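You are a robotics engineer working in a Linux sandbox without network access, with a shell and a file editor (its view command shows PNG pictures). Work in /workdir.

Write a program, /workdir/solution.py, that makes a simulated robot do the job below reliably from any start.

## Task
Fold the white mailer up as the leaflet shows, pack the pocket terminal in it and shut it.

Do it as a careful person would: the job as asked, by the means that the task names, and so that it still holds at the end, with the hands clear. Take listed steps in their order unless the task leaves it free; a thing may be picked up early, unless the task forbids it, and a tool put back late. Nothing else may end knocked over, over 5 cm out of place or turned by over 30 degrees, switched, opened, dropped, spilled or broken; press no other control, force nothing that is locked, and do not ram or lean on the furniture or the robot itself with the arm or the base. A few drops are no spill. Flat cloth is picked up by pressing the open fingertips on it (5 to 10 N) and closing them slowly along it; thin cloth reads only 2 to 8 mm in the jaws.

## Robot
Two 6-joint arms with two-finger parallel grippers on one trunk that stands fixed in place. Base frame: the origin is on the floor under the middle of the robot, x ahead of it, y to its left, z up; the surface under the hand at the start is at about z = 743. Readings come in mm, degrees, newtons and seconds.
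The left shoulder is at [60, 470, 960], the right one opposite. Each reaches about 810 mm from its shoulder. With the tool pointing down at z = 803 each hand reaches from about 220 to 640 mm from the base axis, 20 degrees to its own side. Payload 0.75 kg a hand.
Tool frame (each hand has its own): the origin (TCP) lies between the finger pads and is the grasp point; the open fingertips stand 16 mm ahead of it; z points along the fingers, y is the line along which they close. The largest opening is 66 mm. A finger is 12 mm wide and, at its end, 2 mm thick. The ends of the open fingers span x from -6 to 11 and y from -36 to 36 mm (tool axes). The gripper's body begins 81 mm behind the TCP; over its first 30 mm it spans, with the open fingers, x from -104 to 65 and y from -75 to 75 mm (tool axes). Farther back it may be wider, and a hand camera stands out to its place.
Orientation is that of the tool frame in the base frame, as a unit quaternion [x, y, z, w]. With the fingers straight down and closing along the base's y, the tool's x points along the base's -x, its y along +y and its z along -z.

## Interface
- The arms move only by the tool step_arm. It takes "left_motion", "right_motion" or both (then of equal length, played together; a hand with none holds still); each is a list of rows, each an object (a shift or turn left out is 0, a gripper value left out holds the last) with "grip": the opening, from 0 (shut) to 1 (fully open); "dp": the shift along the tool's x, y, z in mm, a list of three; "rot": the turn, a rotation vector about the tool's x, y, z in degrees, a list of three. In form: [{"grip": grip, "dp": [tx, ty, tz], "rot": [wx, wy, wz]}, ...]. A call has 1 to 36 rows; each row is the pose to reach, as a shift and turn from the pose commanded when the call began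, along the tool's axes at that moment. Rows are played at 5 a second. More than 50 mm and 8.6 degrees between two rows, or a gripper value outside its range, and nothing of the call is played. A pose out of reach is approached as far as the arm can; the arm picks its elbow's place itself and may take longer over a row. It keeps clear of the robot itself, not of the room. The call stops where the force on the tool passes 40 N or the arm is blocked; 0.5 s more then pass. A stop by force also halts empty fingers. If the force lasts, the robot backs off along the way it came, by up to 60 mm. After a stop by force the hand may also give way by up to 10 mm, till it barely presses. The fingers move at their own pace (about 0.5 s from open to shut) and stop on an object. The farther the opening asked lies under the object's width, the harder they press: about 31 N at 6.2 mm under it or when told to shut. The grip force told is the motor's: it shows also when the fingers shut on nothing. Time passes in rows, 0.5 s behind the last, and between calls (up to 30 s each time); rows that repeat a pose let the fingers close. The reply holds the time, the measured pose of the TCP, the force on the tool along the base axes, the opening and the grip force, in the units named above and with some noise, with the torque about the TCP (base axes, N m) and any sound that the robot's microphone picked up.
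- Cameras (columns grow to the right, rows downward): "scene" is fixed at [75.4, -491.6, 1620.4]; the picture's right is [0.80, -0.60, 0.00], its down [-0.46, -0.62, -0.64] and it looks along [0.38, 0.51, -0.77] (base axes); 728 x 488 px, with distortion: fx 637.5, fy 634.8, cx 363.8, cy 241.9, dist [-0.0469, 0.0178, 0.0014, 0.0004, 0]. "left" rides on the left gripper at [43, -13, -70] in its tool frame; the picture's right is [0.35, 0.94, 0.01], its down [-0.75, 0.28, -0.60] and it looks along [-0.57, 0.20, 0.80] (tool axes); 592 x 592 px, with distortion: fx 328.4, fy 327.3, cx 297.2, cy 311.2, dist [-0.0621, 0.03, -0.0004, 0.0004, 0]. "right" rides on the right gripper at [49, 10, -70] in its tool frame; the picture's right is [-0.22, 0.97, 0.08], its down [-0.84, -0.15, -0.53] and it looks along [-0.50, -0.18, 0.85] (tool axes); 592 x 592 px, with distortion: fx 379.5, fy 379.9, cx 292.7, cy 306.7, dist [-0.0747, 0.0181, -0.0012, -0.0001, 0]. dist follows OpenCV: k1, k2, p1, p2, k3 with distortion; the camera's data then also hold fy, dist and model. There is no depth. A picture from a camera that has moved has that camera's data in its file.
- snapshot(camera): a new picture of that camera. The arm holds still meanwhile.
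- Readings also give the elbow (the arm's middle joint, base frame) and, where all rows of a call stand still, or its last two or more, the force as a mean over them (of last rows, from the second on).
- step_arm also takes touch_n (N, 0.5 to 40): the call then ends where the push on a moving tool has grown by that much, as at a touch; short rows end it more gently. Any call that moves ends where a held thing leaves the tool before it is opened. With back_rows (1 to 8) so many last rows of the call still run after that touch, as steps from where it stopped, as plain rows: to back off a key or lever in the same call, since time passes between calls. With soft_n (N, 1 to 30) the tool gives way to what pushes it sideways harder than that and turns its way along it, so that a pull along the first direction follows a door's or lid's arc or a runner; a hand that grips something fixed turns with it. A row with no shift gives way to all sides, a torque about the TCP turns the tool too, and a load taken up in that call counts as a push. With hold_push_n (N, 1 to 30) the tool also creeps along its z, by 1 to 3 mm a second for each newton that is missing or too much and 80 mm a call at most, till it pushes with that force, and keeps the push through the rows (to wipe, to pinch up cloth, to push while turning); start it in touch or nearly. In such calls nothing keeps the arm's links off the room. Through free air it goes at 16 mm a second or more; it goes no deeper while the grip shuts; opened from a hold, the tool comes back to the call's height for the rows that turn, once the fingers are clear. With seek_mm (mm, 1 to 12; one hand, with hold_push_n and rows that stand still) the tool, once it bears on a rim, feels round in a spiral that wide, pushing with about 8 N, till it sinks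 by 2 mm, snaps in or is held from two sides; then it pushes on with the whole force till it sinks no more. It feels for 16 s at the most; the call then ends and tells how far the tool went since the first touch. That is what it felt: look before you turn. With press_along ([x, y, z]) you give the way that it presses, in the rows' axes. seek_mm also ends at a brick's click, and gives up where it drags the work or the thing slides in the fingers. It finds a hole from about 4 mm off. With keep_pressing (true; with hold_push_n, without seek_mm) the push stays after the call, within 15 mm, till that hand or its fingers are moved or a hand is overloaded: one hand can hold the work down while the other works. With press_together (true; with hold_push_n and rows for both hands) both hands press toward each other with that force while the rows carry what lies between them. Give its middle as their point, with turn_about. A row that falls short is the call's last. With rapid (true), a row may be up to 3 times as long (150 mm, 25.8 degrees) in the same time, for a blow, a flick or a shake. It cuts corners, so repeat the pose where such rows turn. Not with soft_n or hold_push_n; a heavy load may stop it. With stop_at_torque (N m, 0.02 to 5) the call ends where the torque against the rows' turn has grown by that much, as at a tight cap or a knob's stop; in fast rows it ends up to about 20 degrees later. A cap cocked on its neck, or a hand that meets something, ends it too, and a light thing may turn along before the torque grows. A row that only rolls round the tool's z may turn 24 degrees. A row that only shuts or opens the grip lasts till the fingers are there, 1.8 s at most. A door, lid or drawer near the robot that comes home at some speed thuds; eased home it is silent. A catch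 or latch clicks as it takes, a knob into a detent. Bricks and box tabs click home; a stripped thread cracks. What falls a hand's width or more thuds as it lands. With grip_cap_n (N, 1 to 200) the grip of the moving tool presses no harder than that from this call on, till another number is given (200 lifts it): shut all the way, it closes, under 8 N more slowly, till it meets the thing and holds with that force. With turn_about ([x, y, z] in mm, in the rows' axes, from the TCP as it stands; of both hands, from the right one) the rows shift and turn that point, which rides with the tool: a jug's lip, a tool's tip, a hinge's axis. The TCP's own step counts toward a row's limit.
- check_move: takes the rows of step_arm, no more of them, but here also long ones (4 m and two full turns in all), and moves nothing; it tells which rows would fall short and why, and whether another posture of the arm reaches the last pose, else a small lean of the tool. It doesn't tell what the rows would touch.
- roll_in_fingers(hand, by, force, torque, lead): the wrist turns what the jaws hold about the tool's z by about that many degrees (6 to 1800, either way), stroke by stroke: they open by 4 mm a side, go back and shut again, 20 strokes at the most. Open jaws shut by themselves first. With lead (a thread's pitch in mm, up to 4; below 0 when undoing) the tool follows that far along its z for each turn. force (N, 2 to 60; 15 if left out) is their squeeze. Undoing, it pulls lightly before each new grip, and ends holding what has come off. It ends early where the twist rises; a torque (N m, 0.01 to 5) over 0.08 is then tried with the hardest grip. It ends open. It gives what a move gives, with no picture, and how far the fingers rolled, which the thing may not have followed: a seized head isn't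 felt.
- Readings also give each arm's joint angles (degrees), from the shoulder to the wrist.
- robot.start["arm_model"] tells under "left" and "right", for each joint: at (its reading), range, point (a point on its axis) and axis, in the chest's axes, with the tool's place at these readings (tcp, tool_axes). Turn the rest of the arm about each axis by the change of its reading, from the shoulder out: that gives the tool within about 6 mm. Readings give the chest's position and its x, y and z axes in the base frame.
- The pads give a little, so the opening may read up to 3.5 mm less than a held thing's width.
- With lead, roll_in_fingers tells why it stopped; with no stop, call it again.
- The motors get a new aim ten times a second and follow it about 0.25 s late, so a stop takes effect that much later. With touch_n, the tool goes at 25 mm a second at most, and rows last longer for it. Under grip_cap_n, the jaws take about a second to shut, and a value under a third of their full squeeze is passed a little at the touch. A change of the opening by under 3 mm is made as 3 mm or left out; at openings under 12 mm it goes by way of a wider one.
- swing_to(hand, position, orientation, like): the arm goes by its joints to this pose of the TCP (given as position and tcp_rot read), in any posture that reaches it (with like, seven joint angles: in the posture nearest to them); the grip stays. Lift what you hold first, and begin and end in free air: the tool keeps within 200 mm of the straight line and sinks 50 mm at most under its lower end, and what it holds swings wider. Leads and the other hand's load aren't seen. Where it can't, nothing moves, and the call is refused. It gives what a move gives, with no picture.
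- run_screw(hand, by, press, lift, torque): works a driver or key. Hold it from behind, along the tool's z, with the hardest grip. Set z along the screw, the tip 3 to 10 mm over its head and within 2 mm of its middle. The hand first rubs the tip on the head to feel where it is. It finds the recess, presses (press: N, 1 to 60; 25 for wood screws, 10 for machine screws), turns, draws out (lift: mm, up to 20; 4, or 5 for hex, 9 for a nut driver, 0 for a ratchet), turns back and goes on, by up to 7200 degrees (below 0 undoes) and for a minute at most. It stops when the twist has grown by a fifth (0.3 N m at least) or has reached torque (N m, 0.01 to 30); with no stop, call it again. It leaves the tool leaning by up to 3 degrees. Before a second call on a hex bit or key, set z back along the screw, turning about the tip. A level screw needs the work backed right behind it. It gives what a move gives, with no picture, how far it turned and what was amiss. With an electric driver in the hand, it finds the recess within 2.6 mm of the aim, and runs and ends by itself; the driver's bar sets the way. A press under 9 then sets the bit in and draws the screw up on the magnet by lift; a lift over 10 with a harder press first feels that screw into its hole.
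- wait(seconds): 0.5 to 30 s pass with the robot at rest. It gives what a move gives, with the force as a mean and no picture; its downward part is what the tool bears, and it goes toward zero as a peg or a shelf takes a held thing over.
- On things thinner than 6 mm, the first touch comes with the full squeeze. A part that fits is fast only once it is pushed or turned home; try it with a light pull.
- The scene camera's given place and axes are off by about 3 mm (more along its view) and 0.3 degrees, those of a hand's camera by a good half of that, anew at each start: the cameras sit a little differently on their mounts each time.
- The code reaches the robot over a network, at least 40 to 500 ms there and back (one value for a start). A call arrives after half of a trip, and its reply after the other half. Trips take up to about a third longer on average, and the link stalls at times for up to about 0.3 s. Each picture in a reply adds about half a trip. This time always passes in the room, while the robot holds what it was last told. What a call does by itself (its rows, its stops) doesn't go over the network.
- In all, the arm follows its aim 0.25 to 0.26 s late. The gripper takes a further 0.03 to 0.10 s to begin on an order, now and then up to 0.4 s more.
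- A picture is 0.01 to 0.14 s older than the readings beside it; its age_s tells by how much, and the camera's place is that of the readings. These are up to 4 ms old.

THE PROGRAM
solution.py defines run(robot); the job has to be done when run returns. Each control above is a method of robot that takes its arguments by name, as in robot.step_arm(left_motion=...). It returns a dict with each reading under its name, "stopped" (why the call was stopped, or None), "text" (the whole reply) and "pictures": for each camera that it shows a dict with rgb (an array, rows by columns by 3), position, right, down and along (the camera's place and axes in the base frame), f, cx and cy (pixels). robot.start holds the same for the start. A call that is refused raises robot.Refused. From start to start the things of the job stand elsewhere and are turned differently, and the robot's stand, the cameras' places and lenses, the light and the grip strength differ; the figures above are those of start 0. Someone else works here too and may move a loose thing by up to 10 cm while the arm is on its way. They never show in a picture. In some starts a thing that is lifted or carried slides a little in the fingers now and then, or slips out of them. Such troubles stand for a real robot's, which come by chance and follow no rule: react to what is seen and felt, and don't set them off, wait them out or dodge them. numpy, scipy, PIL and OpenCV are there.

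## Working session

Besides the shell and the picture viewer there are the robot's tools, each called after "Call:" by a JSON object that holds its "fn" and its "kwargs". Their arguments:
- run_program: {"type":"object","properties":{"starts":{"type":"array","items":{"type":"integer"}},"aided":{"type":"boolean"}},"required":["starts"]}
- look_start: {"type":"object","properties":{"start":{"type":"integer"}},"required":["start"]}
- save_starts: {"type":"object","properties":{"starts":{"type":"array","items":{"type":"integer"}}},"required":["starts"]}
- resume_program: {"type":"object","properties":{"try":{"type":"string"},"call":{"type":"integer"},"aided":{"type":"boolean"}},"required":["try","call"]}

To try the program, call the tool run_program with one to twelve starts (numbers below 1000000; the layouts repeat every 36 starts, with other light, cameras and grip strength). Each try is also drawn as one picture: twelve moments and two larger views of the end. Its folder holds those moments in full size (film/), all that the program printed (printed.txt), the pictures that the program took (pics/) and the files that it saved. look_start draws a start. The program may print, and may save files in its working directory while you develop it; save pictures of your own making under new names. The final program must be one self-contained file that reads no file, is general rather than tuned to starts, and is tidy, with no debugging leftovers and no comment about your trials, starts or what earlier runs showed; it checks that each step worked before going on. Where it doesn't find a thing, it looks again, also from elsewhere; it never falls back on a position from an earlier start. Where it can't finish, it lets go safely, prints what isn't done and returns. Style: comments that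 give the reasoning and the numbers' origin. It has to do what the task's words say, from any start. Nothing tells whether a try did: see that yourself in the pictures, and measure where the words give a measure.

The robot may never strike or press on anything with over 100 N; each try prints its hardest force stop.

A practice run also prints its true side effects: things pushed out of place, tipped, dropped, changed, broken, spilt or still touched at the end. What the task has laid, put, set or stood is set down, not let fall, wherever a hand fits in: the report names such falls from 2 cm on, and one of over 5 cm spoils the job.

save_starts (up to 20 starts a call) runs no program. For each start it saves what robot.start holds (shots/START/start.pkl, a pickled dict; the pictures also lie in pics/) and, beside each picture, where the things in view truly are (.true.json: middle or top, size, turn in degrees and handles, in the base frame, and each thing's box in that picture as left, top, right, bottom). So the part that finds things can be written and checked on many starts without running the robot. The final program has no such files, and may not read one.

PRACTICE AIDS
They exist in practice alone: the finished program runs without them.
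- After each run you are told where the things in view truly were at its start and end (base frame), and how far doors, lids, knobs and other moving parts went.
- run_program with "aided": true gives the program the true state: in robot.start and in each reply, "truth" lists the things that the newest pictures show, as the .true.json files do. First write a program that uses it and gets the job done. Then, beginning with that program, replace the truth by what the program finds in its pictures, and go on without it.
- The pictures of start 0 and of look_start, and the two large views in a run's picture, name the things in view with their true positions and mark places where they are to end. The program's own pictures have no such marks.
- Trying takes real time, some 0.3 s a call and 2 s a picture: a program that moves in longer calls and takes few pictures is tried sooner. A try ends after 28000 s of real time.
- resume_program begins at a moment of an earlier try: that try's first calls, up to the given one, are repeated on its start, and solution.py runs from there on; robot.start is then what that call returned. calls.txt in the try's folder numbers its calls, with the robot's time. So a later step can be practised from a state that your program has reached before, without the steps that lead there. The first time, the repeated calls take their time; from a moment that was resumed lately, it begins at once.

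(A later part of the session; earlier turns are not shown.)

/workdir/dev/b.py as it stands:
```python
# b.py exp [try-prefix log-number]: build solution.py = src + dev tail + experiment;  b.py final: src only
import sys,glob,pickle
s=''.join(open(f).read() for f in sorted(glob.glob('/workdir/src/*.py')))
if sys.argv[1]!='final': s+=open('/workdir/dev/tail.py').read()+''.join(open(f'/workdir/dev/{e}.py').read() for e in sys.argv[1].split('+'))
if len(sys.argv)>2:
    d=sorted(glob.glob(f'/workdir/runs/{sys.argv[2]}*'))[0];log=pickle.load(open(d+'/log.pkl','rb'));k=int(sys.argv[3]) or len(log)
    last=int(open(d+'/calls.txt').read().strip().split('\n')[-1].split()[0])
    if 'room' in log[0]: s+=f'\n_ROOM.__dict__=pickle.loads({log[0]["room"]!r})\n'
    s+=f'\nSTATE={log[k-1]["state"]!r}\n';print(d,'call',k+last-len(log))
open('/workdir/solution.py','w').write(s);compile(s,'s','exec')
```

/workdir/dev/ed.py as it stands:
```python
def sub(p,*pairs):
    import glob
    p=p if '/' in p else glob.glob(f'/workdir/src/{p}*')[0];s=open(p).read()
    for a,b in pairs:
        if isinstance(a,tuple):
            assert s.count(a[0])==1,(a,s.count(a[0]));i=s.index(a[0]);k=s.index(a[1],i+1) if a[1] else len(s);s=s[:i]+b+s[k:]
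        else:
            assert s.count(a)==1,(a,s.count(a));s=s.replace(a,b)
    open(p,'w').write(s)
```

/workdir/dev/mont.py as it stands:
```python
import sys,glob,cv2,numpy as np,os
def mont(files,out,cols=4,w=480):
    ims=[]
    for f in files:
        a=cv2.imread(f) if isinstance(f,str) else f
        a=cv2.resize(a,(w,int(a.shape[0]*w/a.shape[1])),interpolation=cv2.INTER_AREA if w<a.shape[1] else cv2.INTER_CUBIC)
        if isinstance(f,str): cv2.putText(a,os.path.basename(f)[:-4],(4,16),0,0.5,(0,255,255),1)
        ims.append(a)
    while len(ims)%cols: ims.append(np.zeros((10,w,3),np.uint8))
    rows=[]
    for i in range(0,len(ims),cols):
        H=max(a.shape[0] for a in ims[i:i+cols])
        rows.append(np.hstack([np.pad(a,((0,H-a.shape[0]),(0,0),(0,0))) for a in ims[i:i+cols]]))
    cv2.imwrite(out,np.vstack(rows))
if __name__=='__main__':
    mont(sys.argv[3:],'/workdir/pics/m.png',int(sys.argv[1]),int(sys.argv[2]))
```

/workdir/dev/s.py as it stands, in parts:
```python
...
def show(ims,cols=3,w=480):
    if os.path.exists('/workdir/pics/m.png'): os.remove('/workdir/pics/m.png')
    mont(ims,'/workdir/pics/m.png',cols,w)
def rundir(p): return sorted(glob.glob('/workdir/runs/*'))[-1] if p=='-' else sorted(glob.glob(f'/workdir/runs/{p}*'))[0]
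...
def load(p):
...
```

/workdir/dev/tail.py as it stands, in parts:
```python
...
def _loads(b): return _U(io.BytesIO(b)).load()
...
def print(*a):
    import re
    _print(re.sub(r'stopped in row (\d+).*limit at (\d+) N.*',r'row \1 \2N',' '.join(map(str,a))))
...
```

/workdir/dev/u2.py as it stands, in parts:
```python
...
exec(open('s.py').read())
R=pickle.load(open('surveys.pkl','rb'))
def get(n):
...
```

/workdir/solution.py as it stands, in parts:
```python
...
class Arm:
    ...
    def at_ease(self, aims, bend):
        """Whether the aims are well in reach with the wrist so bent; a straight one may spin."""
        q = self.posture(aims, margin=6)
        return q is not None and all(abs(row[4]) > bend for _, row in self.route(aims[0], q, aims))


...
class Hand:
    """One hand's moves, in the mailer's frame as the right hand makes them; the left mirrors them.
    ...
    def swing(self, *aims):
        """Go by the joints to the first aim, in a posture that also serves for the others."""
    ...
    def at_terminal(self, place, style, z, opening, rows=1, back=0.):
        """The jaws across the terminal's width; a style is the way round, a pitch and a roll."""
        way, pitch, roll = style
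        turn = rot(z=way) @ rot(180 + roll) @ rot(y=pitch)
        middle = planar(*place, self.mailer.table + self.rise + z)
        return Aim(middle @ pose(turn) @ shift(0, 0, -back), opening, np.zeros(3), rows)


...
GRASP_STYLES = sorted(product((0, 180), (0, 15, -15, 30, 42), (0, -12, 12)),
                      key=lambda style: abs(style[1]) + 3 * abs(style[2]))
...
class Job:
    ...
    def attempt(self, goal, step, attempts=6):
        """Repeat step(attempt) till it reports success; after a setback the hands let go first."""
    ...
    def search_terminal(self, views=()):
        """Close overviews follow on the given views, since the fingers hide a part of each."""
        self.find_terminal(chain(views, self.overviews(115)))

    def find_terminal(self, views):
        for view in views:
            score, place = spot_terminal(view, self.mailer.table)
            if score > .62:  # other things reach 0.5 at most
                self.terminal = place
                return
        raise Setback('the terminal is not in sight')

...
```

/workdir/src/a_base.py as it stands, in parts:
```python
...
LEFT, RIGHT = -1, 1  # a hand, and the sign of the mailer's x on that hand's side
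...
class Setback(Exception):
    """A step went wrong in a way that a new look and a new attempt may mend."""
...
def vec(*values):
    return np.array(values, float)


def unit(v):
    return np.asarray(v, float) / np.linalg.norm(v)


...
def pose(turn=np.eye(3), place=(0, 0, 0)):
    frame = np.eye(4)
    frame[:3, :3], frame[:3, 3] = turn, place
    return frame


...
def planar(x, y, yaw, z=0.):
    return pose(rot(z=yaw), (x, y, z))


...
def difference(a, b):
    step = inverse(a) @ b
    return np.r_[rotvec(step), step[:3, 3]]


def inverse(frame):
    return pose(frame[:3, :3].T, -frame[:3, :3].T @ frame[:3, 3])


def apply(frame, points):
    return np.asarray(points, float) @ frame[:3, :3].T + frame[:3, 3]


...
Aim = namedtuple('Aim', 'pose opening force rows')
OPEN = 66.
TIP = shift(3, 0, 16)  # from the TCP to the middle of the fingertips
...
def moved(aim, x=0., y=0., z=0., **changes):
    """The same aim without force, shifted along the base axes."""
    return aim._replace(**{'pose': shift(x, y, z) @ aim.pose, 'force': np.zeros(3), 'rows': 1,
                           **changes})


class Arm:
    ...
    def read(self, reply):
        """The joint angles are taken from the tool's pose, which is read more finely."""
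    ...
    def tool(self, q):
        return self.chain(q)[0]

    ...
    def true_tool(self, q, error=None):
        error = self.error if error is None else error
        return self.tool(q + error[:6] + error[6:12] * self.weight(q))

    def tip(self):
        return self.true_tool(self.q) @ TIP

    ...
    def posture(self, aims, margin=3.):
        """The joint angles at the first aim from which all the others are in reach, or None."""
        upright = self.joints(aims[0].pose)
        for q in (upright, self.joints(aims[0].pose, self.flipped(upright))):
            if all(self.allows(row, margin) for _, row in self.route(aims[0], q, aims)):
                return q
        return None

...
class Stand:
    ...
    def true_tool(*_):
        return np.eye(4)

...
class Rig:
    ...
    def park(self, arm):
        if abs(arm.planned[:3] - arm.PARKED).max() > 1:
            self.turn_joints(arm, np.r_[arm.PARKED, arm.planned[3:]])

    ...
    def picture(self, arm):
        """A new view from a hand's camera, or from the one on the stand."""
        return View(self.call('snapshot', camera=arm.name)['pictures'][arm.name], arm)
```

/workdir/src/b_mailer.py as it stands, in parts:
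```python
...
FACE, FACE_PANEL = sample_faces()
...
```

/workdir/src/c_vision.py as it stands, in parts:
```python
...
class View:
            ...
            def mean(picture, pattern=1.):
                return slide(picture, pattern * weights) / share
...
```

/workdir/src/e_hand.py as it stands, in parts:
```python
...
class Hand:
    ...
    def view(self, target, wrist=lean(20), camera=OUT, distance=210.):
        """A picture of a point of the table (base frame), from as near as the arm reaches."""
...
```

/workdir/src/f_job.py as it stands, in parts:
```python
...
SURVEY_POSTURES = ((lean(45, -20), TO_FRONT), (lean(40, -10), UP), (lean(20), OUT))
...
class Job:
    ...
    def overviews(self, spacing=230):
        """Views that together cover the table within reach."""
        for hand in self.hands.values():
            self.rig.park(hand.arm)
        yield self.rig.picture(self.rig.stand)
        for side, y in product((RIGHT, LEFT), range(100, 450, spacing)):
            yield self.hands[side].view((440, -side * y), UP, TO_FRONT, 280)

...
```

```bash
cd /workdir && sed -n 305,460p src/a_base.py; sed -n 87,150p src/e_hand.py
```

```text
    @staticmethod
    def true_tool(*_):
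        return np.eye(4)

    tool = true_tool


class Rig:
    """The robot's controls, in terms of aims."""

    def __init__(self, robot):
        self.robot = robot
        self.arms = {side: Arm(side, robot.start) for side in SIDES}
        self.stand = Stand()
        self.clicks = 0
        self.last_moved = None

    def call(self, control, **arguments):
        """Call a control, and take its readings and the clicks that the microphone has heard."""
        try:
            reply = getattr(self.robot, control)(**arguments)
        except self.robot.Refused as refusal:
            raise Refusal(f'{control} was refused: {refusal}')
        self.clicks += reply['text'].count('click')
        if 'left_position' in reply:
            for arm in self.arms.values():
                arm.read(reply)
        return reply

    def turn_joints(self, arm, q):
        aim = Aim(arm.true_tool(q) @ TIP, arm.aim.opening, np.zeros(3), 1)
        order = arm.order_for(aim, q)
        reply = self.call('swing_to', hand=arm.name, position=order[:3, 3].tolist(),
                          orientation=Rotation.from_matrix(order[:3, :3]).as_quat().tolist(),
                          like=np.insert(q * arm.signs, 2, 0).tolist())
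        arm.order, arm.aim = order, aim
        self.heed_stop(arm, reply)

    def park(self, arm):
        if abs(arm.planned[:3] - arm.PARKED).max() > 1:
            self.turn_joints(arm, np.r_[arm.PARKED, arm.planned[3:]])

    def move(self, arm, aims):
        """Play a hand's aims one after the other."""
        route = arm.route(arm.aim, arm.planned, aims)
        if not all(arm.allows(q) for _, q in route):
            raise Setback(f'a place is out of the {arm.name} arm\'s reach')
        rows = [(arm.order_for(aim, q), aim) for aim, q in route]
        while rows:
            rows = self.short_rows(arm.order, rows)
            reply = self.play(arm, rows[:36])
            # Card that springs off a pad of open jaws is reported as lost, which does no harm.
            lost = re.search(r'row (\d+).*left the tool', reply['stopped'] or '')
            played = int(lost[1]) if lost else 36
            if lost and rows[played - 1][1].opening:
                self.renew_orders(arm)
                rows = rows[min(played, len(rows) - 1):]
            else:
                self.heed_stop(arm, reply)
                rows = rows[played:]

    @staticmethod
    def short_rows(last, rows):
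        """Split the rows that pass the robot's limit of 50 mm and 8.6 degrees."""
        short = []
        for order, aim in rows:
            step = difference(last, order)
            count = 1 + int(max(np.linalg.norm(step[:3]) / 8.5, np.linalg.norm(step[3:]) / 49))
            short += [(last @ nudge(step * (k + 1) / count), aim) for k in range(count)]
            last = order
        return short

    def play(self, arm, rows):
        steps = [(difference(arm.order, order), aim) for order, aim in rows]
        reply = self.call('step_arm', **{arm.name + '_motion': [
            {'rot': step[:3].tolist(), 'dp': step[3:].tolist(), 'grip': float(aim.opening / OPEN)}
            for step, aim in steps]})
        arm.order, arm.aim = rows[-1]
        return reply

    def renew_orders(self, stopped):
        """A stop resets the orders of both arms, but the other one has to keep its hold."""
        for arm in self.arms.values():
            order, arm.order = arm.order, arm.tool(arm.q)
            if arm is not stopped:
                self.play(arm, self.short_rows(arm.order, [(order, arm.aim)] * 2))

    def heed_stop(self, arm, reply):
        """A move that was stopped or fell short is a setback."""
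        self.last_moved = arm
        if reply['stopped']:
            self.renew_orders(arm)
        if reply['stopped'] or 'out of reach' in reply['text']:
            arm.forget_orders(arm.aim.opening)
            raise Setback(reply['stopped'] or 'a place was out of reach')

    def picture(self, arm):
        """A new view from a hand's camera, or from the one on the stand."""
        return View(self.call('snapshot', camera=arm.name)['pictures'][arm.name], arm)
    def swing(self, *aims):
        """Go by the joints to the first aim, in a posture that also serves for the others."""
        arm = self.arm
        q = arm.posture(aims)
        if q is None:
            raise Setback(f'a place is out of the {arm.name} arm\'s reach')
        gaps = [self.job.headroom(arm.hull(row)) for row in np.linspace(arm.planned, q, 12)]
        if min(gaps) >= min(gaps[0], gaps[-1], 40) - 10:
            with suppress(Refusal):
                return self.rig.turn_joints(arm, q)
        self.rig.park(arm)  # on the direct way the hand would dip, so turn it aloft
        self.rig.turn_joints(arm, np.r_[arm.PARKED, q[3:]])
        self.rig.turn_joints(arm, q)

    def perform(self, *parts, pause=0.):
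        """Swing to the first aim and play the rest, resting between the parts."""
        self.swing(*[aim for part in parts for aim in part])
        jaws_ready = abs(parts[0][0].opening - self.arm.aim.opening) < 25
        self.move(parts[0][0]._replace(rows=0 if jaws_ready else 3), *parts[0][1:])
        for part in parts[1:]:
            self.rig.call('wait', seconds=pause)
            self.move(*part)

    def view(self, target, wrist=lean(20), camera=OUT, distance=210.):
        """A picture of a point of the table (base frame), from as near as the arm reaches."""
        aim = self.with_mailer_at((*target[:2], WORK_YAW), self.aim((0, 0, 0), wrist, camera))
        # The clear part of the picture is centred 24 degrees off the fingers, away from the camera.
        aim = aim._replace(pose=aim.pose @ shift(.44 * distance - 5, 0, -distance))
        for _ in range(15):
            if self.arm.posture([aim], margin=8) is None:
                aim = moved(aim, *40 * unit((350, -300 * self.side) - aim.pose[:2, 3]))
        if abs(difference(self.arm.aim.pose, aim.pose)).max() > 8:
            self.swing(aim)
        if self.arm.aim.opening < OPEN:
            self.move(aim._replace(rows=3))
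        return self.rig.picture(self.arm)

    def withdraw(self):
        """Let go and back out along the fingers, then upwards, as far as the arm can."""
        here = moved(self.arm.aim, rows=3)
        if self.job.headroom(self.arm.hull(self.arm.q)) > 40:
            return
        ajar = here._replace(opening=min(OPEN, max(self.arm.width + 8, 24)))
        back = ajar._replace(pose=shift(0, 0, 15) @ here.pose @ shift(0, 0, -60),
                             opening=max(ajar.opening, 45))
        for aim in (ajar, back, self.beside(back, 50, 0, 50), self.beside(back, 120, 0, 90)):
            try:
                self.move(aim)
            except Setback as setback:
                print(f'while the {self.arm.name} hand withdrew, {setback}')

    # ---- moving and holding the mailer

    def feel_table(self, aim):
        """Press on the table with an aim that should just touch it; in touch it reads 0.7 mm."""
        self.move(aim._replace(force=-7 * UP, rows=5))
        self.rise = np.clip(self.rise + (self.arm.tip() - aim.pose)[2, 3] - .7, -9, 9)

    def push(self, push, places):
        """Slide the flat blank through the places, with shut fingertips on the table at its rim."""
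        point, inward = push.point * (self.side, 1, 1), push.inward * (self.side, 1, 1)
        way = apply(planar(*places[0]), push.point) - apply(planar(*self.mailer.place), push.point)

        def route(tilt, camera):
```

```bash
cd /workdir/dev && cat > t343.py <<'E'
exec(open('s.py').read())
d=rundir('095_start343');print(open(d+'/pics/012_left.json').read()[:900].replace('\n','').replace(' ',''))
R=pickle.load(open('surveys.pkl','rb'));j=_loads(R[19][0]);j.room=None
for a in j.rig.arms.values(): a.error=np.zeros(18)
class Rg:
    pass
def tj(arm,q): print('   turn',arm.name,np.round(arm.planned),'->',np.round(q),np.round(arm.tool(arm.planned)[:3,3]),np.round(arm.tool(q)[:3,3]));arm.planned=q;arm.aim=Aim(arm.true_tool(q)@TIP,66,np.zeros(3),1)
j.rig.turn_joints=tj;j.rig.picture=lambda a:None
j.mailer.table=740
list(j.overviews())
j.mailer.place=vec(296,256,-91)
for side in (RIGHT,LEFT):
    j.rig.park(j.hands[-side].arm)
    for p in SURVEY_POSTURES: j.hands[side].view(apply(j.mailer.frame,FACE.mean(0)),*p)
E
python t343.py; python - <<'E'
exec(open('/workdir/dev/s.py').read())
d=rundir('095_start343')
show([cv2.imread(f'{d}/pics/{n}.png') for n in ('003_scene','010_left','012_left','017_right','020_right','022_right')],3,400)
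E
```

```text
{"position":[277.5,311.8,1109.1],"right":[-0.1957,0.9803,0.0259],"down":[0.8112,0.147,0.566],"along":[0.551,0.1317,-0.824],"f":386.2,"cx":299.8,"cy":286.9,"fy":386.1,"dist":[-0.059,0.0323,-0.0005,-0.0004,0],"model":"radial","age_s":0.085}
   turn right [  0. -12. 108.  12.  71. -36.] -> [54. 19. 69.  0. 92. 52.] [ 401. -432. 1044.] [ 325. -104. 1036.]
   turn right [54. 19. 69.  0. 92. 52.] -> [ 27. -11. 107.   0.  84.  25.] [ 325. -104. 1036.] [ 325. -334. 1036.]
   turn left [  0. -12. 108. -23.  62. 104.] -> [-55.  20.  67.   0.  93. -57.] [ 431.  402. 1063.] [ 325.   96. 1036.]
   turn left [-55.  20.  67.   0.  93. -57.] -> [-29. -11. 106.   0.  84. -31.] [ 325.   96. 1036.] [ 325.  326. 1036.]
   turn left [-29. -11. 106.   0.  84. -31.] -> [  0. -12. 108.   0.  84. -31.] [ 325.  326. 1036.] [ 353.  470. 1035.]
   turn right [ 27. -11. 107.   0.  84.  25.] -> [75. 32. 89. -9. 14. 87.] [ 325. -334. 1036.] [223. 114. 885.]
   turn right [75. 32. 89. -9. 14. 87.] -> [ 61.  43.  51.  18.  50. 152.] [223. 114. 885.] [344. 135. 967.]
   turn right [ 61.  43.  51.  18.  50. 152.] -> [ 57.  44.  50.  12.  69. -38.] [344. 135. 967.] [360.  58. 924.]
   turn right [ 57.  44.  50.  12.  69. -38.] -> [  0. -12. 108.  12.  69. -38.] [360.  58. 924.] [ 405. -431. 1045.]
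   turn left [  0. -12. 108.   0.  84. -31.] -> [ 25. -27. 167. -55.  59.  55.] [ 353.  470. 1035.] [214. 386. 885.]
   turn left [ 25. -27. 167. -55.  59.  55.] -> [ -2. -13. 132. -46.  59. -80.] [214. 386. 885.] [338. 334. 967.]
   turn left [ -2. -13. 132. -46.  59. -80.] -> [  2.  -6. 126. -23.  61. 101.] [338. 334. 967.] [350. 411. 924.]
```

View /workdir/pics/m.png

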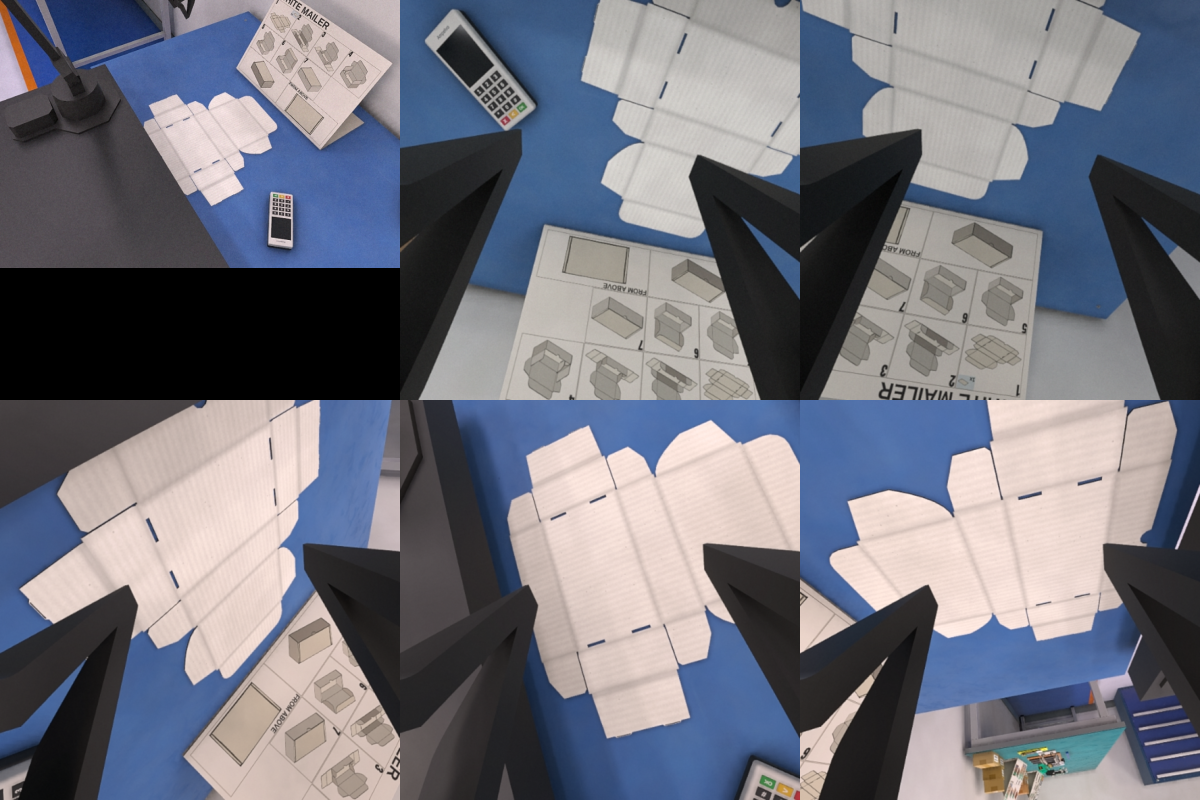

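```bash
cd /workdir && sed -n 28,56p runs/095_start346/calls.txt | tr '\n' ';'; echo; python - <<'E'
exec(open('/workdir/dev/s.py').read())
for r in ('095_start346','092_start310'):
  d=rundir(r);fs=sorted(glob.glob(d+'/pics/*.png'))[15:27]
  for f in fs:
    m=json.load(open(f[:-3]+'json'));print(f[-13:],m['position'],m['along'],m['right'])
  if '346' in r: ims=[cv2.imread(f) for f in fs]
show(ims,4,330)
E
```

```text
28 38.9 s snapshot;29 41.8 s swing_to;30 41.9 s snapshot;31 44.3 s swing_to;32 45.4 s step_arm;33 45.5 s snapshot;34 47.5 s step_arm;35 47.6 s snapshot;36 49.6 s step_arm;37 49.7 s snapshot;38 52.3 s step_arm;39 53.5 s step_arm;40 54.6 s step_arm;41 55.6 s step_arm;42 56.8 s step_arm;43 59.0 s swing_to;44 59.0 s snapshot;45 61.8 s swing_to;46 61.8 s snapshot;47 65.0 s swing_to;48 65.0 s snapshot;49 67.9 s swing_to;50 68.0 s snapshot;51 72.5 s swing_to;52 73.6 s step_arm;53 73.7 s snapshot;54 76.7 s swing_to;55 76.7 s snapshot;56 81.1 s swing_to;
032_scene.png [225.6, -559.1, 1349.7] [0.2953, 0.7553, -0.5851] [0.9314, -0.3641, 0.0]
034_right.png [274.3, -90.4, 1092.0] [0.5429, -0.1009, -0.8337] [0.2009, 0.9796, 0.0122]
038_right.png [478.5, -136.9, 925.0] [0.5532, 0.0234, -0.8327] [-0.0376, 0.9993, 0.0031]
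040_right.png [477.5, -138.5, 889.2] [0.5531, 0.0244, -0.8328] [-0.0393, 0.9992, 0.0031]
043_right.png [477.8, -138.7, 854.9] [0.5528, 0.0238, -0.833] [-0.0412, 0.9991, 0.0012]
051_scene.png [225.6, -559.1, 1349.7] [0.2953, 0.7553, -0.5851] [0.9314, -0.3641, 0.0]
053_right.png [273.6, -89.7, 1091.5] [0.5466, -0.0983, -0.8316] [0.1982, 0.9801, 0.0144]
056_scene.png [225.6, -559.1, 1349.7] [0.2953, 0.7553, -0.5851] [0.9314, -0.3641, 0.0]
058_right.png [274.3, -89.7, 1091.6] [0.5423, -0.1004, -0.8341] [0.2053, 0.9785, 0.0158]
062_right.png [574.9, -139.9, 927.3] [-0.5023, -0.0463, -0.8634] [0.0427, -0.9987, 0.0288]
064_scene.png [225.6, -559.1, 1349.7] [0.2953, 0.7553, -0.5851] [0.9314, -0.3641, 0.0]
066_right.png [275.6, -91.5, 1091.9] [0.5424, -0.1002, -0.8341] [0.1979, 0.9802, 0.0108]
035_scene.png [212.1, -760.2, 1654.4] [0.1759, 0.7174, -0.6741] [0.9712, -0.2382, 0.0]
037_right.png [273.2, -95.6, 1096.9] [0.572, -0.1026, -0.8138] [0.2029, 0.979, 0.0192]
041_right.png [480.9, -137.3, 932.6] [0.5816, 0.0288, -0.813] [-0.029, 0.9995, 0.0147]
043_right.png [477.2, -140.6, 896.0] [0.5815, 0.0294, -0.813] [-0.0314, 0.9995, 0.0137]
046_right.png [476.5, -141.3, 862.4] [0.5811, 0.0304, -0.8133] [-0.0332, 0.9994, 0.0135]
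055_scene.png [212.1, -760.2, 1654.4] [0.1759, 0.7174, -0.6741] [0.9712, -0.2382, 0.0]
057_right.png [272.7, -95.2, 1096.5] [0.5742, -0.1023, -0.8123] [0.2067, 0.9782, 0.023]
060_scene.png [212.1, -760.2, 1654.4] [0.1759, 0.7174, -0.6741] [0.9712, -0.2382, 0.0]
062_right.png [273.6, -95.1, 1096.6] [0.5735, -0.1036, -0.8126] [0.2137, 0.9766, 0.0262]
066_right.png [573.3, -132.9, 935.8] [-0.5327, -0.0543, -0.8446] [0.0378, -0.9985, 0.0403]
068_right.png [570.1, -136.9, 898.8] [-0.5317, -0.0539, -0.8452] [0.0385, -0.9985, 0.0395]
071_right.png [571.3, -136.6, 865.2] [-0.5328, -0.0553, -0.8444] [0.0396, -0.9984, 0.0403]
```

View /workdir/pics/m.png

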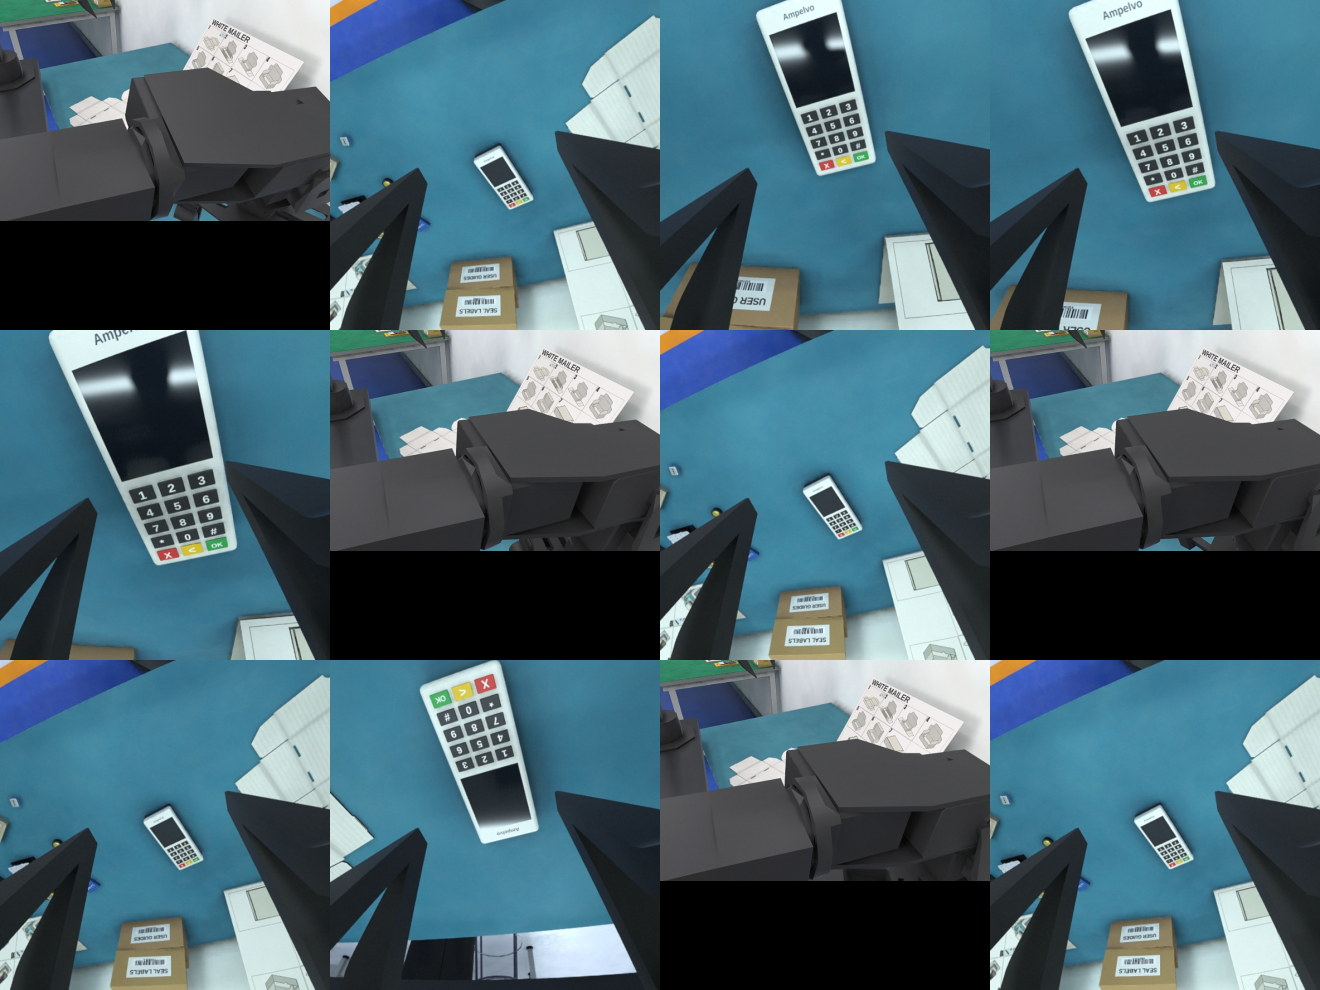

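```bash
cd /workdir/dev && grep -n "class Refusal" -B5 -A3 ../src/a_base.py; python - <<'E'
from ed import sub
sub('e',('''        for _ in range(15):
            if self.arm.posture([aim], margin=8) is None:
                aim = moved(aim, *40 * unit((350, -300 * self.side) - aim.pose[:2, 3]))
        if abs(difference(self.arm.aim.pose, aim.pose)).max() > 8:
            self.swing(aim)
        if self.arm.aim.opening < OPEN:
            self.move(aim._replace(rows=3))
        return self.rig.picture(self.arm)
''','''        for _ in range(15):
            if self.arm.posture([aim], margin=8) is not None:
                with suppress(Refusal):
                    if abs(difference(self.arm.aim.pose, aim.pose)).max() > 8:
                        self.swing(aim)
                    if self.arm.aim.opening < OPEN:
                        self.move(aim._replace(rows=3))
                    return self.rig.picture(self.arm)
            # Out of reach, or the robot finds no way there: go towards the middle of the reach.
            aim = moved(aim, *40 * unit((350, -300 * self.side) - aim.pose[:2, 3]))
        raise Setback(f'the {self.arm.name} hand finds no place to look from')
'''))
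E
python b.py final && cat >> ../solution.py <<'E'


def run(robot):
    np.set_printoptions(precision=1, suppress=True, linewidth=200)
    job = Job(robot)
    job.attempt('survey', job.survey)
    print('cam err', job.hands[RIGHT].arm.error[12:], 'table', round(job.mailer.table,1))
    move, find = Hand.move, job.find_terminal
    def rel(h): return (inverse(h.arm.tip()) @ planar(*job.terminal, job.mailer.table + 14))[:3, 3]
    def mv(h, *aims):
        move(h, *aims)
        print('  miss', difference(aims[-1].pose, h.arm.tip()), 'dq', (h.arm.q - h.arm.planned) * 10, 'sense', h.arm.sense, 'T', rel(h), 'w', round(h.arm.width))
    def fd(views):
        find(views)
        print('seen', job.terminal, 'T', rel(job.hands[RIGHT]))
    Hand.move, job.find_terminal = mv, fd
    try:
        job.attempt('park', job.park_terminal, 1)
    except Unfinished:
        pass
E
```

```text
24-
25-class Setback(Exception):
26-    """A step went wrong in a way that a new look and a new attempt may mend."""
27-
28-
29:class Refusal(Setback):
30-    """The robot has refused a call, and nothing has moved."""
31-
32-
```

Call:
{"fn": "run_program", "kwargs": {"starts": [346,343], "aided": true}}

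```text
start 346: the program ran to its end; ended at 73 s after 54 calls; force stops 0; side effects: none; picture: runs/096_start346/film.png
truly, at the start (base frame, mm): white mailer middle [392.0, 195.0, 734.0], turned -63.0 degrees; pocket terminal middle [523.0, -139.0, 746.0], turned 106.0 degrees; white mailer inside top [396.0, 197.0, 735.0], turned -63.0 degrees; white mailer left outer wall middle [336.0, 303.0, 734.0], turned to 0.0 degrees (shut 90.0, open 0.0); white mailer front wall middle [320.0, 157.0, 734.0], turned to 0.0 degrees (shut 90.0, open 0.0); white mailer left front ear middle [267.0, 263.0, 734.0], turned to -0.0 degrees (shut 90.0, open 0.0); white mailer left wall top middle [323.0, 329.0, 734.0], turned to 0.0 degrees (shut 90.0, open 0.0); white mailer right front ear middle [375.0, 53.0, 734.0], turned to -0.0 degrees (shut 90.0, open 0.0); white mailer back wall middle [465.0, 233.0, 734.0], turned to -0.0 degrees (shut 90.0, open 0.0); white mailer left back ear middle [410.0, 337.0, 734.0], turned to 0.0 degrees (shut 90.0, open 0.0); white mailer left inner wall middle [311.0, 353.0, 734.0], turned to 0.0 degrees (shut 90.0, open 0.0); white mailer right outer wall middle [448.0, 87.0, 734.0], turned to 0.0 degrees (shut 90.0, open 0.0); white mailer lid middle [537.0, 270.0, 734.0], turned to -0.0 degrees (shut 90.0, open 0.0); white mailer right wall top middle [461.0, 61.0, 734.0], turned to 0.0 degrees (shut 90.0, open 0.0); white mailer left lid wing middle [490.0, 366.0, 734.0], turned to 0.0 degrees (shut 90.0, open 0.0); white mailer right inner wall middle [474.0, 37.0, 734.0], turned to 0.0 degrees (shut 90.0, open 0.0)
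truly, at the end (base frame, mm): white mailer middle [392.0, 195.0, 734.0], turned -63.0 degrees; pocket terminal middle [528.0, -275.0, 746.0], turned 1.0 degrees; white mailer inside top [396.0, 197.0, 735.0], turned -63.0 degrees; white mailer left back ear middle [410.0, 337.0, 734.0], turned to 0.0 degrees (shut 90.0, open 0.0); white mailer right front ear middle [375.0, 53.0, 734.0], turned to -0.0 degrees (shut 90.0, open 0.0); white mailer right wall top middle [461.0, 61.0, 734.0], turned to 0.0 degrees (shut 90.0, open 0.0); white mailer right outer wall middle [448.0, 87.0, 734.0], turned to 0.0 degrees (shut 90.0, open 0.0); white mailer right inner wall middle [474.0, 37.0, 734.0], turned to 0.0 degrees (shut 90.0, open 0.0); white mailer left wall top middle [323.0, 329.0, 734.0], turned to 0.0 degrees (shut 90.0, open 0.0); white mailer left outer wall middle [336.0, 303.0, 734.0], turned to 0.0 degrees (shut 90.0, open 0.0); white mailer left lid wing middle [490.0, 366.0, 734.0], turned to 0.0 degrees (shut 90.0, open 0.0); white mailer left inner wall middle [311.0, 353.0, 734.0], turned to 0.0 degrees (shut 90.0, open 0.0); white mailer right back ear middle [518.0, 127.0, 734.0], turned to 0.0 degrees (shut 90.0, open 0.0); white mailer back wall middle [465.0, 233.0, 734.0], turned to -0.0 degrees (shut 90.0, open 0.0); white mailer front wall middle [320.0, 157.0, 734.0], turned to 0.0 degrees (shut 90.0, open 0.0); white mailer lid middle [537.0, 270.0, 734.0], turned to -0.0 degrees (shut 90.0, open 0.0)
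truly, parts that move: white mailer left outer wall turns from 90 (shut) to 0 (open) degrees: 0 at the start, 0 to 0 on the way, 0 at the end; white mailer front wall turns from 90 (shut) to 0 (open) degrees: 0 at the start, 0 to 0 on the way, 0 at the end; white mailer left front ear turns from 90 (shut) to 0 (open) degrees: -0 at the start, -0 to -0 on the way, -0 at the end; white mailer left wall top turns from 90 (shut) to 0 (open) degrees: 0 at the start, 0 to 0 on the way, 0 at the end; white mailer right front ear turns from 90 (shut) to 0 (open) degrees: -0 at the start, -0 to -0 on the way, -0 at the end; white mailer back wall turns from 90 (shut) to 0 (open) degrees: -0 at the start, -0 to -0 on the way, -0 at the end; white mailer left back ear turns from 90 (shut) to 0 (open) degrees: 0 at the start, 0 to 0 on the way, 0 at the end; white mailer left inner wall turns from 90 (shut) to 0 (open) degrees: 0 at the start, 0 to 0 on the way, 0 at the end
cam err [ 0.2  0.   0.   0.3 -1.7 -3.2] table 733.3
seen [ 527. -134. -164.] T [-205.1  -35.6  264.6]
  miss [ 0.1 -0.3  0.3 -1.7 -5.2 -1.3] dq [-4.5 -4.7  6.6 -2.5 -4.7 -1.5] sense [-1.  1.  1. -1. -1. -1.] T [ 2.3  5.5 96.2] w 66
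seen [ 523. -135. -164.] T [ 6.5  5.6 96.2]
  miss [ 0.2 -0.3 -0.  -1.4 -2.9 -1.2] dq [-2.1 -2.7  3.1 -2.9 -3.  -1.9] sense [ 0.3  1.   1.  -1.  -1.   0.3] T [ 1.8  3.1 59.2] w 66
seen [ 523. -135. -164.] T [ 1.8  3.1 59.2]
  miss [ 0.2 -0.2  0.2 -0.8 -2.7 -0.8] dq [-1.8 -2.8  4.  -2.7 -2.8  0.8] sense [ 0.3  1.   1.  -1.  -1.   0.3] T [ 0.9  2.7 24.8] w 66
seen [ 523. -135. -165.] T [ 0.9  2.7 24.8]
  miss [ 0.3 -0.5  0.1 -0.5 -2.2 -0.5] dq [-0.8 -5.   9.2 -4.2 -7.5  1.2] sense [ 0.2  1.   1.  -1.  -1.   1. ] T [0.5 2.2 0.5] w 66
  miss [ 0.3  0.   0.1  0.8 -2.   1.4] dq [-0.5 -1.6  6.  -3.  -3.2  1. ] sense [ 0.2  1.   1.  -1.  -1.   1. ] T [-0.8  2.  -1.4] w 58
  miss [ 0.5 -0.4  0.  -2.4 -2.   6.4] dq [-1.   5.8  2.9 -1.7 -2.7  0.2] sense [-1. -1.  1. -1. -1.  1.] T [137.5  -4.9  22.7] w 58
  miss [ 0.  -0.2  0.2 -2.3 -1.5  2.7] dq [-0.9 -0.3  6.8 -2.3 -5.4  1.9] sense [-1.  1.  1. -1. -1.  1.] T [137.3  -5.9  11.8] w 58
  miss [ 0.4 -0.5  0.2 -2.  -1.2  2.4] dq [-0.5  2.9 -0.5 -2.9  3.2  3. ] sense [-1. -1. -1. -1.  1.  1.] T [137.1  -6.2  21.6] w 63
  miss [ 0.  -0.2  0.2 -1.4 -0.8  1. ] dq [-0.3 -1.2  4.1 -2.  -1.7  2.5] sense [-1. -1. -1. -1.  1.  1.] T [136.8  -6.6 128.5] w 66
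seen [ 530. -270.   91.] T [-204.4  -56.3  266.8]

start 343: the program ran to its end; ended at 97 s after 56 calls; force stops 0; side effects: none; picture: runs/096_start343/film.png
truly, at the start (base frame, mm): white mailer middle [296.0, 256.0, 731.0], turned -91.0 degrees; pocket terminal middle [368.0, -71.0, 744.0], turned 140.0 degrees; white mailer inside top [300.0, 256.0, 732.0], turned -91.0 degrees; white mailer right inner wall middle [293.0, 78.0, 731.0], turned to 0.0 degrees (shut 90.0, open 0.0); white mailer right wall top middle [293.0, 106.0, 731.0], turned to 0.0 degrees (shut 90.0, open 0.0); white mailer right outer wall middle [294.0, 134.0, 731.0], turned to 0.0 degrees (shut 90.0, open 0.0); white mailer right front ear middle [214.0, 140.0, 731.0], turned to -0.0 degrees (shut 90.0, open 0.0); white mailer right back ear middle [374.0, 137.0, 731.0], turned to 0.0 degrees (shut 90.0, open 0.0); white mailer left inner wall middle [300.0, 434.0, 731.0], turned to 0.0 degrees (shut 90.0, open 0.0); white mailer left wall top middle [300.0, 407.0, 731.0], turned to 0.0 degrees (shut 90.0, open 0.0); white mailer left outer wall middle [299.0, 378.0, 731.0], turned to 0.0 degrees (shut 90.0, open 0.0); white mailer left back ear middle [379.0, 373.0, 731.0], turned to 0.0 degrees (shut 90.0, open 0.0); white mailer right lid wing middle [459.0, 146.0, 731.0], turned to 0.0 degrees (shut 90.0, open 0.0); white mailer left front ear middle [218.0, 376.0, 731.0], turned to -0.0 degrees (shut 90.0, open 0.0); white mailer front wall middle [215.0, 258.0, 731.0], turned to 0.0 degrees (shut 90.0, open 0.0); white mailer left lid wing middle [464.0, 360.0, 731.0], turned to 0.0 degrees (shut 90.0, open 0.0)
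truly, at the end (base frame, mm): white mailer middle [296.0, 256.0, 731.0], turned -91.0 degrees; pocket terminal middle [526.0, -286.0, 744.0], turned 1.0 degrees; white mailer inside top [300.0, 256.0, 732.0], turned -91.0 degrees; white mailer left wall top middle [300.0, 407.0, 731.0], turned to 0.0 degrees (shut 90.0, open 0.0); white mailer left inner wall middle [300.0, 434.0, 731.0], turned to 0.0 degrees (shut 90.0, open 0.0); white mailer left outer wall middle [299.0, 378.0, 731.0], turned to 0.0 degrees (shut 90.0, open 0.0); white mailer right wall top middle [293.0, 106.0, 731.0], turned to 0.0 degrees (shut 90.0, open 0.0); white mailer right inner wall middle [293.0, 78.0, 731.0], turned to 0.0 degrees (shut 90.0, open 0.0); white mailer right outer wall middle [294.0, 134.0, 731.0], turned to 0.0 degrees (shut 90.0, open 0.0); white mailer right back ear middle [374.0, 137.0, 731.0], turned to 0.0 degrees (shut 90.0, open 0.0); white mailer left back ear middle [379.0, 373.0, 731.0], turned to 0.0 degrees (shut 90.0, open 0.0); white mailer left front ear middle [218.0, 376.0, 731.0], turned to -0.0 degrees (shut 90.0, open 0.0); white mailer right front ear middle [214.0, 140.0, 731.0], turned to -0.0 degrees (shut 90.0, open 0.0); white mailer right lid wing middle [459.0, 146.0, 731.0], turned to 0.0 degrees (shut 90.0, open 0.0); white mailer left lid wing middle [464.0, 360.0, 731.0], turned to 0.0 degrees (shut 90.0, open 0.0); white mailer back wall middle [379.0, 255.0, 731.0], turned to -0.0 degrees (shut 90.0, open 0.0)
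truly, parts that move: white mailer right inner wall turns from 90 (shut) to 0 (open) degrees: 0 at the start, 0 to 0 on the way, 0 at the end; white mailer right wall top turns from 90 (shut) to 0 (open) degrees: 0 at the start, 0 to 0 on the way, 0 at the end; white mailer right outer wall turns from 90 (shut) to 0 (open) degrees: 0 at the start, 0 to 0 on the way, 0 at the end; white mailer right front ear turns from 90 (shut) to 0 (open) degrees: -0 at the start, -0 to -0 on the way, -0 at the end; white mailer right back ear turns from 90 (shut) to 0 (open) degrees: 0 at the start, 0 to 0 on the way, 0 at the end; white mailer left inner wall turns from 90 (shut) to 0 (open) degrees: 0 at the start, 0 to 0 on the way, 0 at the end; white mailer left wall top turns from 90 (shut) to 0 (open) degrees: 0 at the start, 0 to 0 on the way, 0 at the end; white mailer left outer wall turns from 90 (shut) to 0 (open) degrees: 0 at the start, 0 to 0 on the way, 0 at the end
cam err [ 0.2 -0.  -0.   1.1 -0.7 -1.2] table 731.4
seen [ 376.  -71. -130.] T [-106.4  269.   356.2]
  miss [ 0.1 -0.  -0.  -0.5  1.9  0.1] dq [ 2.3  1.  -1.7 -0.6  0.4  2. ] sense [ 1.  1.  1. -1. -1.  1.] T [ 0.6 -1.8 94.9] w 66
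seen [ 373.  -72. -131.] T [ 3.3 -0.1 94.9]
  miss [ 0.1  0.2 -0.3 -0.3 -0.1 -0.2] dq [ 0.1  1.8 -3.7 -0.7  3.8 -2.8] sense [ 1.  1.  1. -1. -1.  1.] T [ 0.1  0.2 58.2] w 66
seen [ 373.  -73. -130.] T [ 0.9 -0.5 58.2]
  miss [ 0.1 -0.2 -0.2  1.3  0.3  0.4] dq [ 1.  -3.4  7.5 -1.8 -6.5 -0.1] sense [ 0.5  1.   1.  -1.  -1.  -1. ] T [-1.2 -0.2 23.6] w 66
seen [ 373.  -73. -131.] T [-1.2 -0.2 23.6]
  miss [ 0.   0.2 -0.2  2.2 -0.1  1.1] dq [ 0.1 -1.4  5.4 -0.1 -2.1 -1.5] sense [ 0.4  1.   1.  -1.  -1.   1. ] T [-2.2  0.1 -1.1] w 66
  miss [ 0.1  0.3 -0.1  2.5  0.   1.9] dq [ 0.4  0.2  4.1 -0.7 -0.8  0.1] sense [ 0.4  1.   1.  -1.  -1.   1. ] T [-2.5 -0.  -1.9] w 58
  miss [ 0.4 -0.3 -0.2 -3.3 -2.5  1.8] dq [-2.  -1.5  6.8 -1.4 -1.1 -3. ] sense [-1.  1. -1. -1.  1.  1.] T [ 215.9 -153.7   28.2] w 58
  miss [ 0.2 -0.2  0.2 -2.6 -0.9  2.9] dq [-2.   1.6  3.3 -1.  -2.7  0. ] sense [-1.  1.  1. -1. -1.  1.] T [ 214.2 -156.7   12. ] w 58
  miss [ 0.3 -0.2  0.3 -2.4 -0.7  2.4] dq [-1.9  2.1  1.3 -1.1  0.1  2. ] sense [-1.  -1.  -0.9 -1.   1.   1. ] T [ 213.6 -157.4   22.6] w 63
  miss [ 0.1 -0.2  0.3 -1.7  1.1  1.6] dq [-1.4  3.  -2.2 -2.   0.7  1.8] sense [-1. -1. -1. -1.  1.  1.] T [ 213.5 -158.9  127.8] w 66
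seen [ 531. -289.   90.] T [-205.   -76.   266.7]
```

```bash
cd /workdir/dev; grep -n "advance(" ../src/*.py | cut -c1-150; python b.py final && cat >> ../solution.py <<'E'


def run(robot):
    np.set_printoptions(precision=1, suppress=True, linewidth=200)
    job = Job(robot)
    job.attempt('survey', job.survey)
    hand = job.hands[RIGHT]
    def rel(): return (inverse(hand.arm.tip()) @ planar(*job.terminal, job.mailer.table + 14))[1, 3]
    n = 0
    for style in GRASP_STYLES:
        pick = [hand.at_terminal(job.terminal, style, 14, OPEN, back=b) for b in (130, 0)]
        if not hand.arm.at_ease(pick, 8):
            continue
        n += 1
        if n > 5:
            break
        out = []
        for fix in (0, 1):
            job.search_terminal()
            job.rig.park(job.hands[LEFT].arm)
            hand.swing(*[hand.at_terminal(job.terminal, style, 14, OPEN, back=b) for b in (130, 0)])
            row = []
            for back in (95, 58, 24, 21):
                hand.move(hand.at_terminal(job.terminal, style, 14, OPEN, 3, back))
                if back > 21:
                    job.find_terminal([job.rig.picture(hand.arm)])
                if fix:
                    hand.arm.planned = hand.arm.q
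                row.append(rel())
            hand.move(hand.at_terminal(job.terminal, style, 14, OPEN, 3, 130))
            out.append(np.array(row))
        print(style, *out)
E
```

```text
../src/e_hand.py:69:    def advance(self, *aims):
../src/e_hand.py:283:        self.advance(*entry)
../src/f_job.py:176:            hand.advance(at(aimed_at, GRASP_HEIGHT, OPEN, 3, back))
../src/f_job.py:180:        hand.advance(*[at(self.terminal, GRASP_HEIGHT, OPEN, 3, back) for back in (21, 0)])
```

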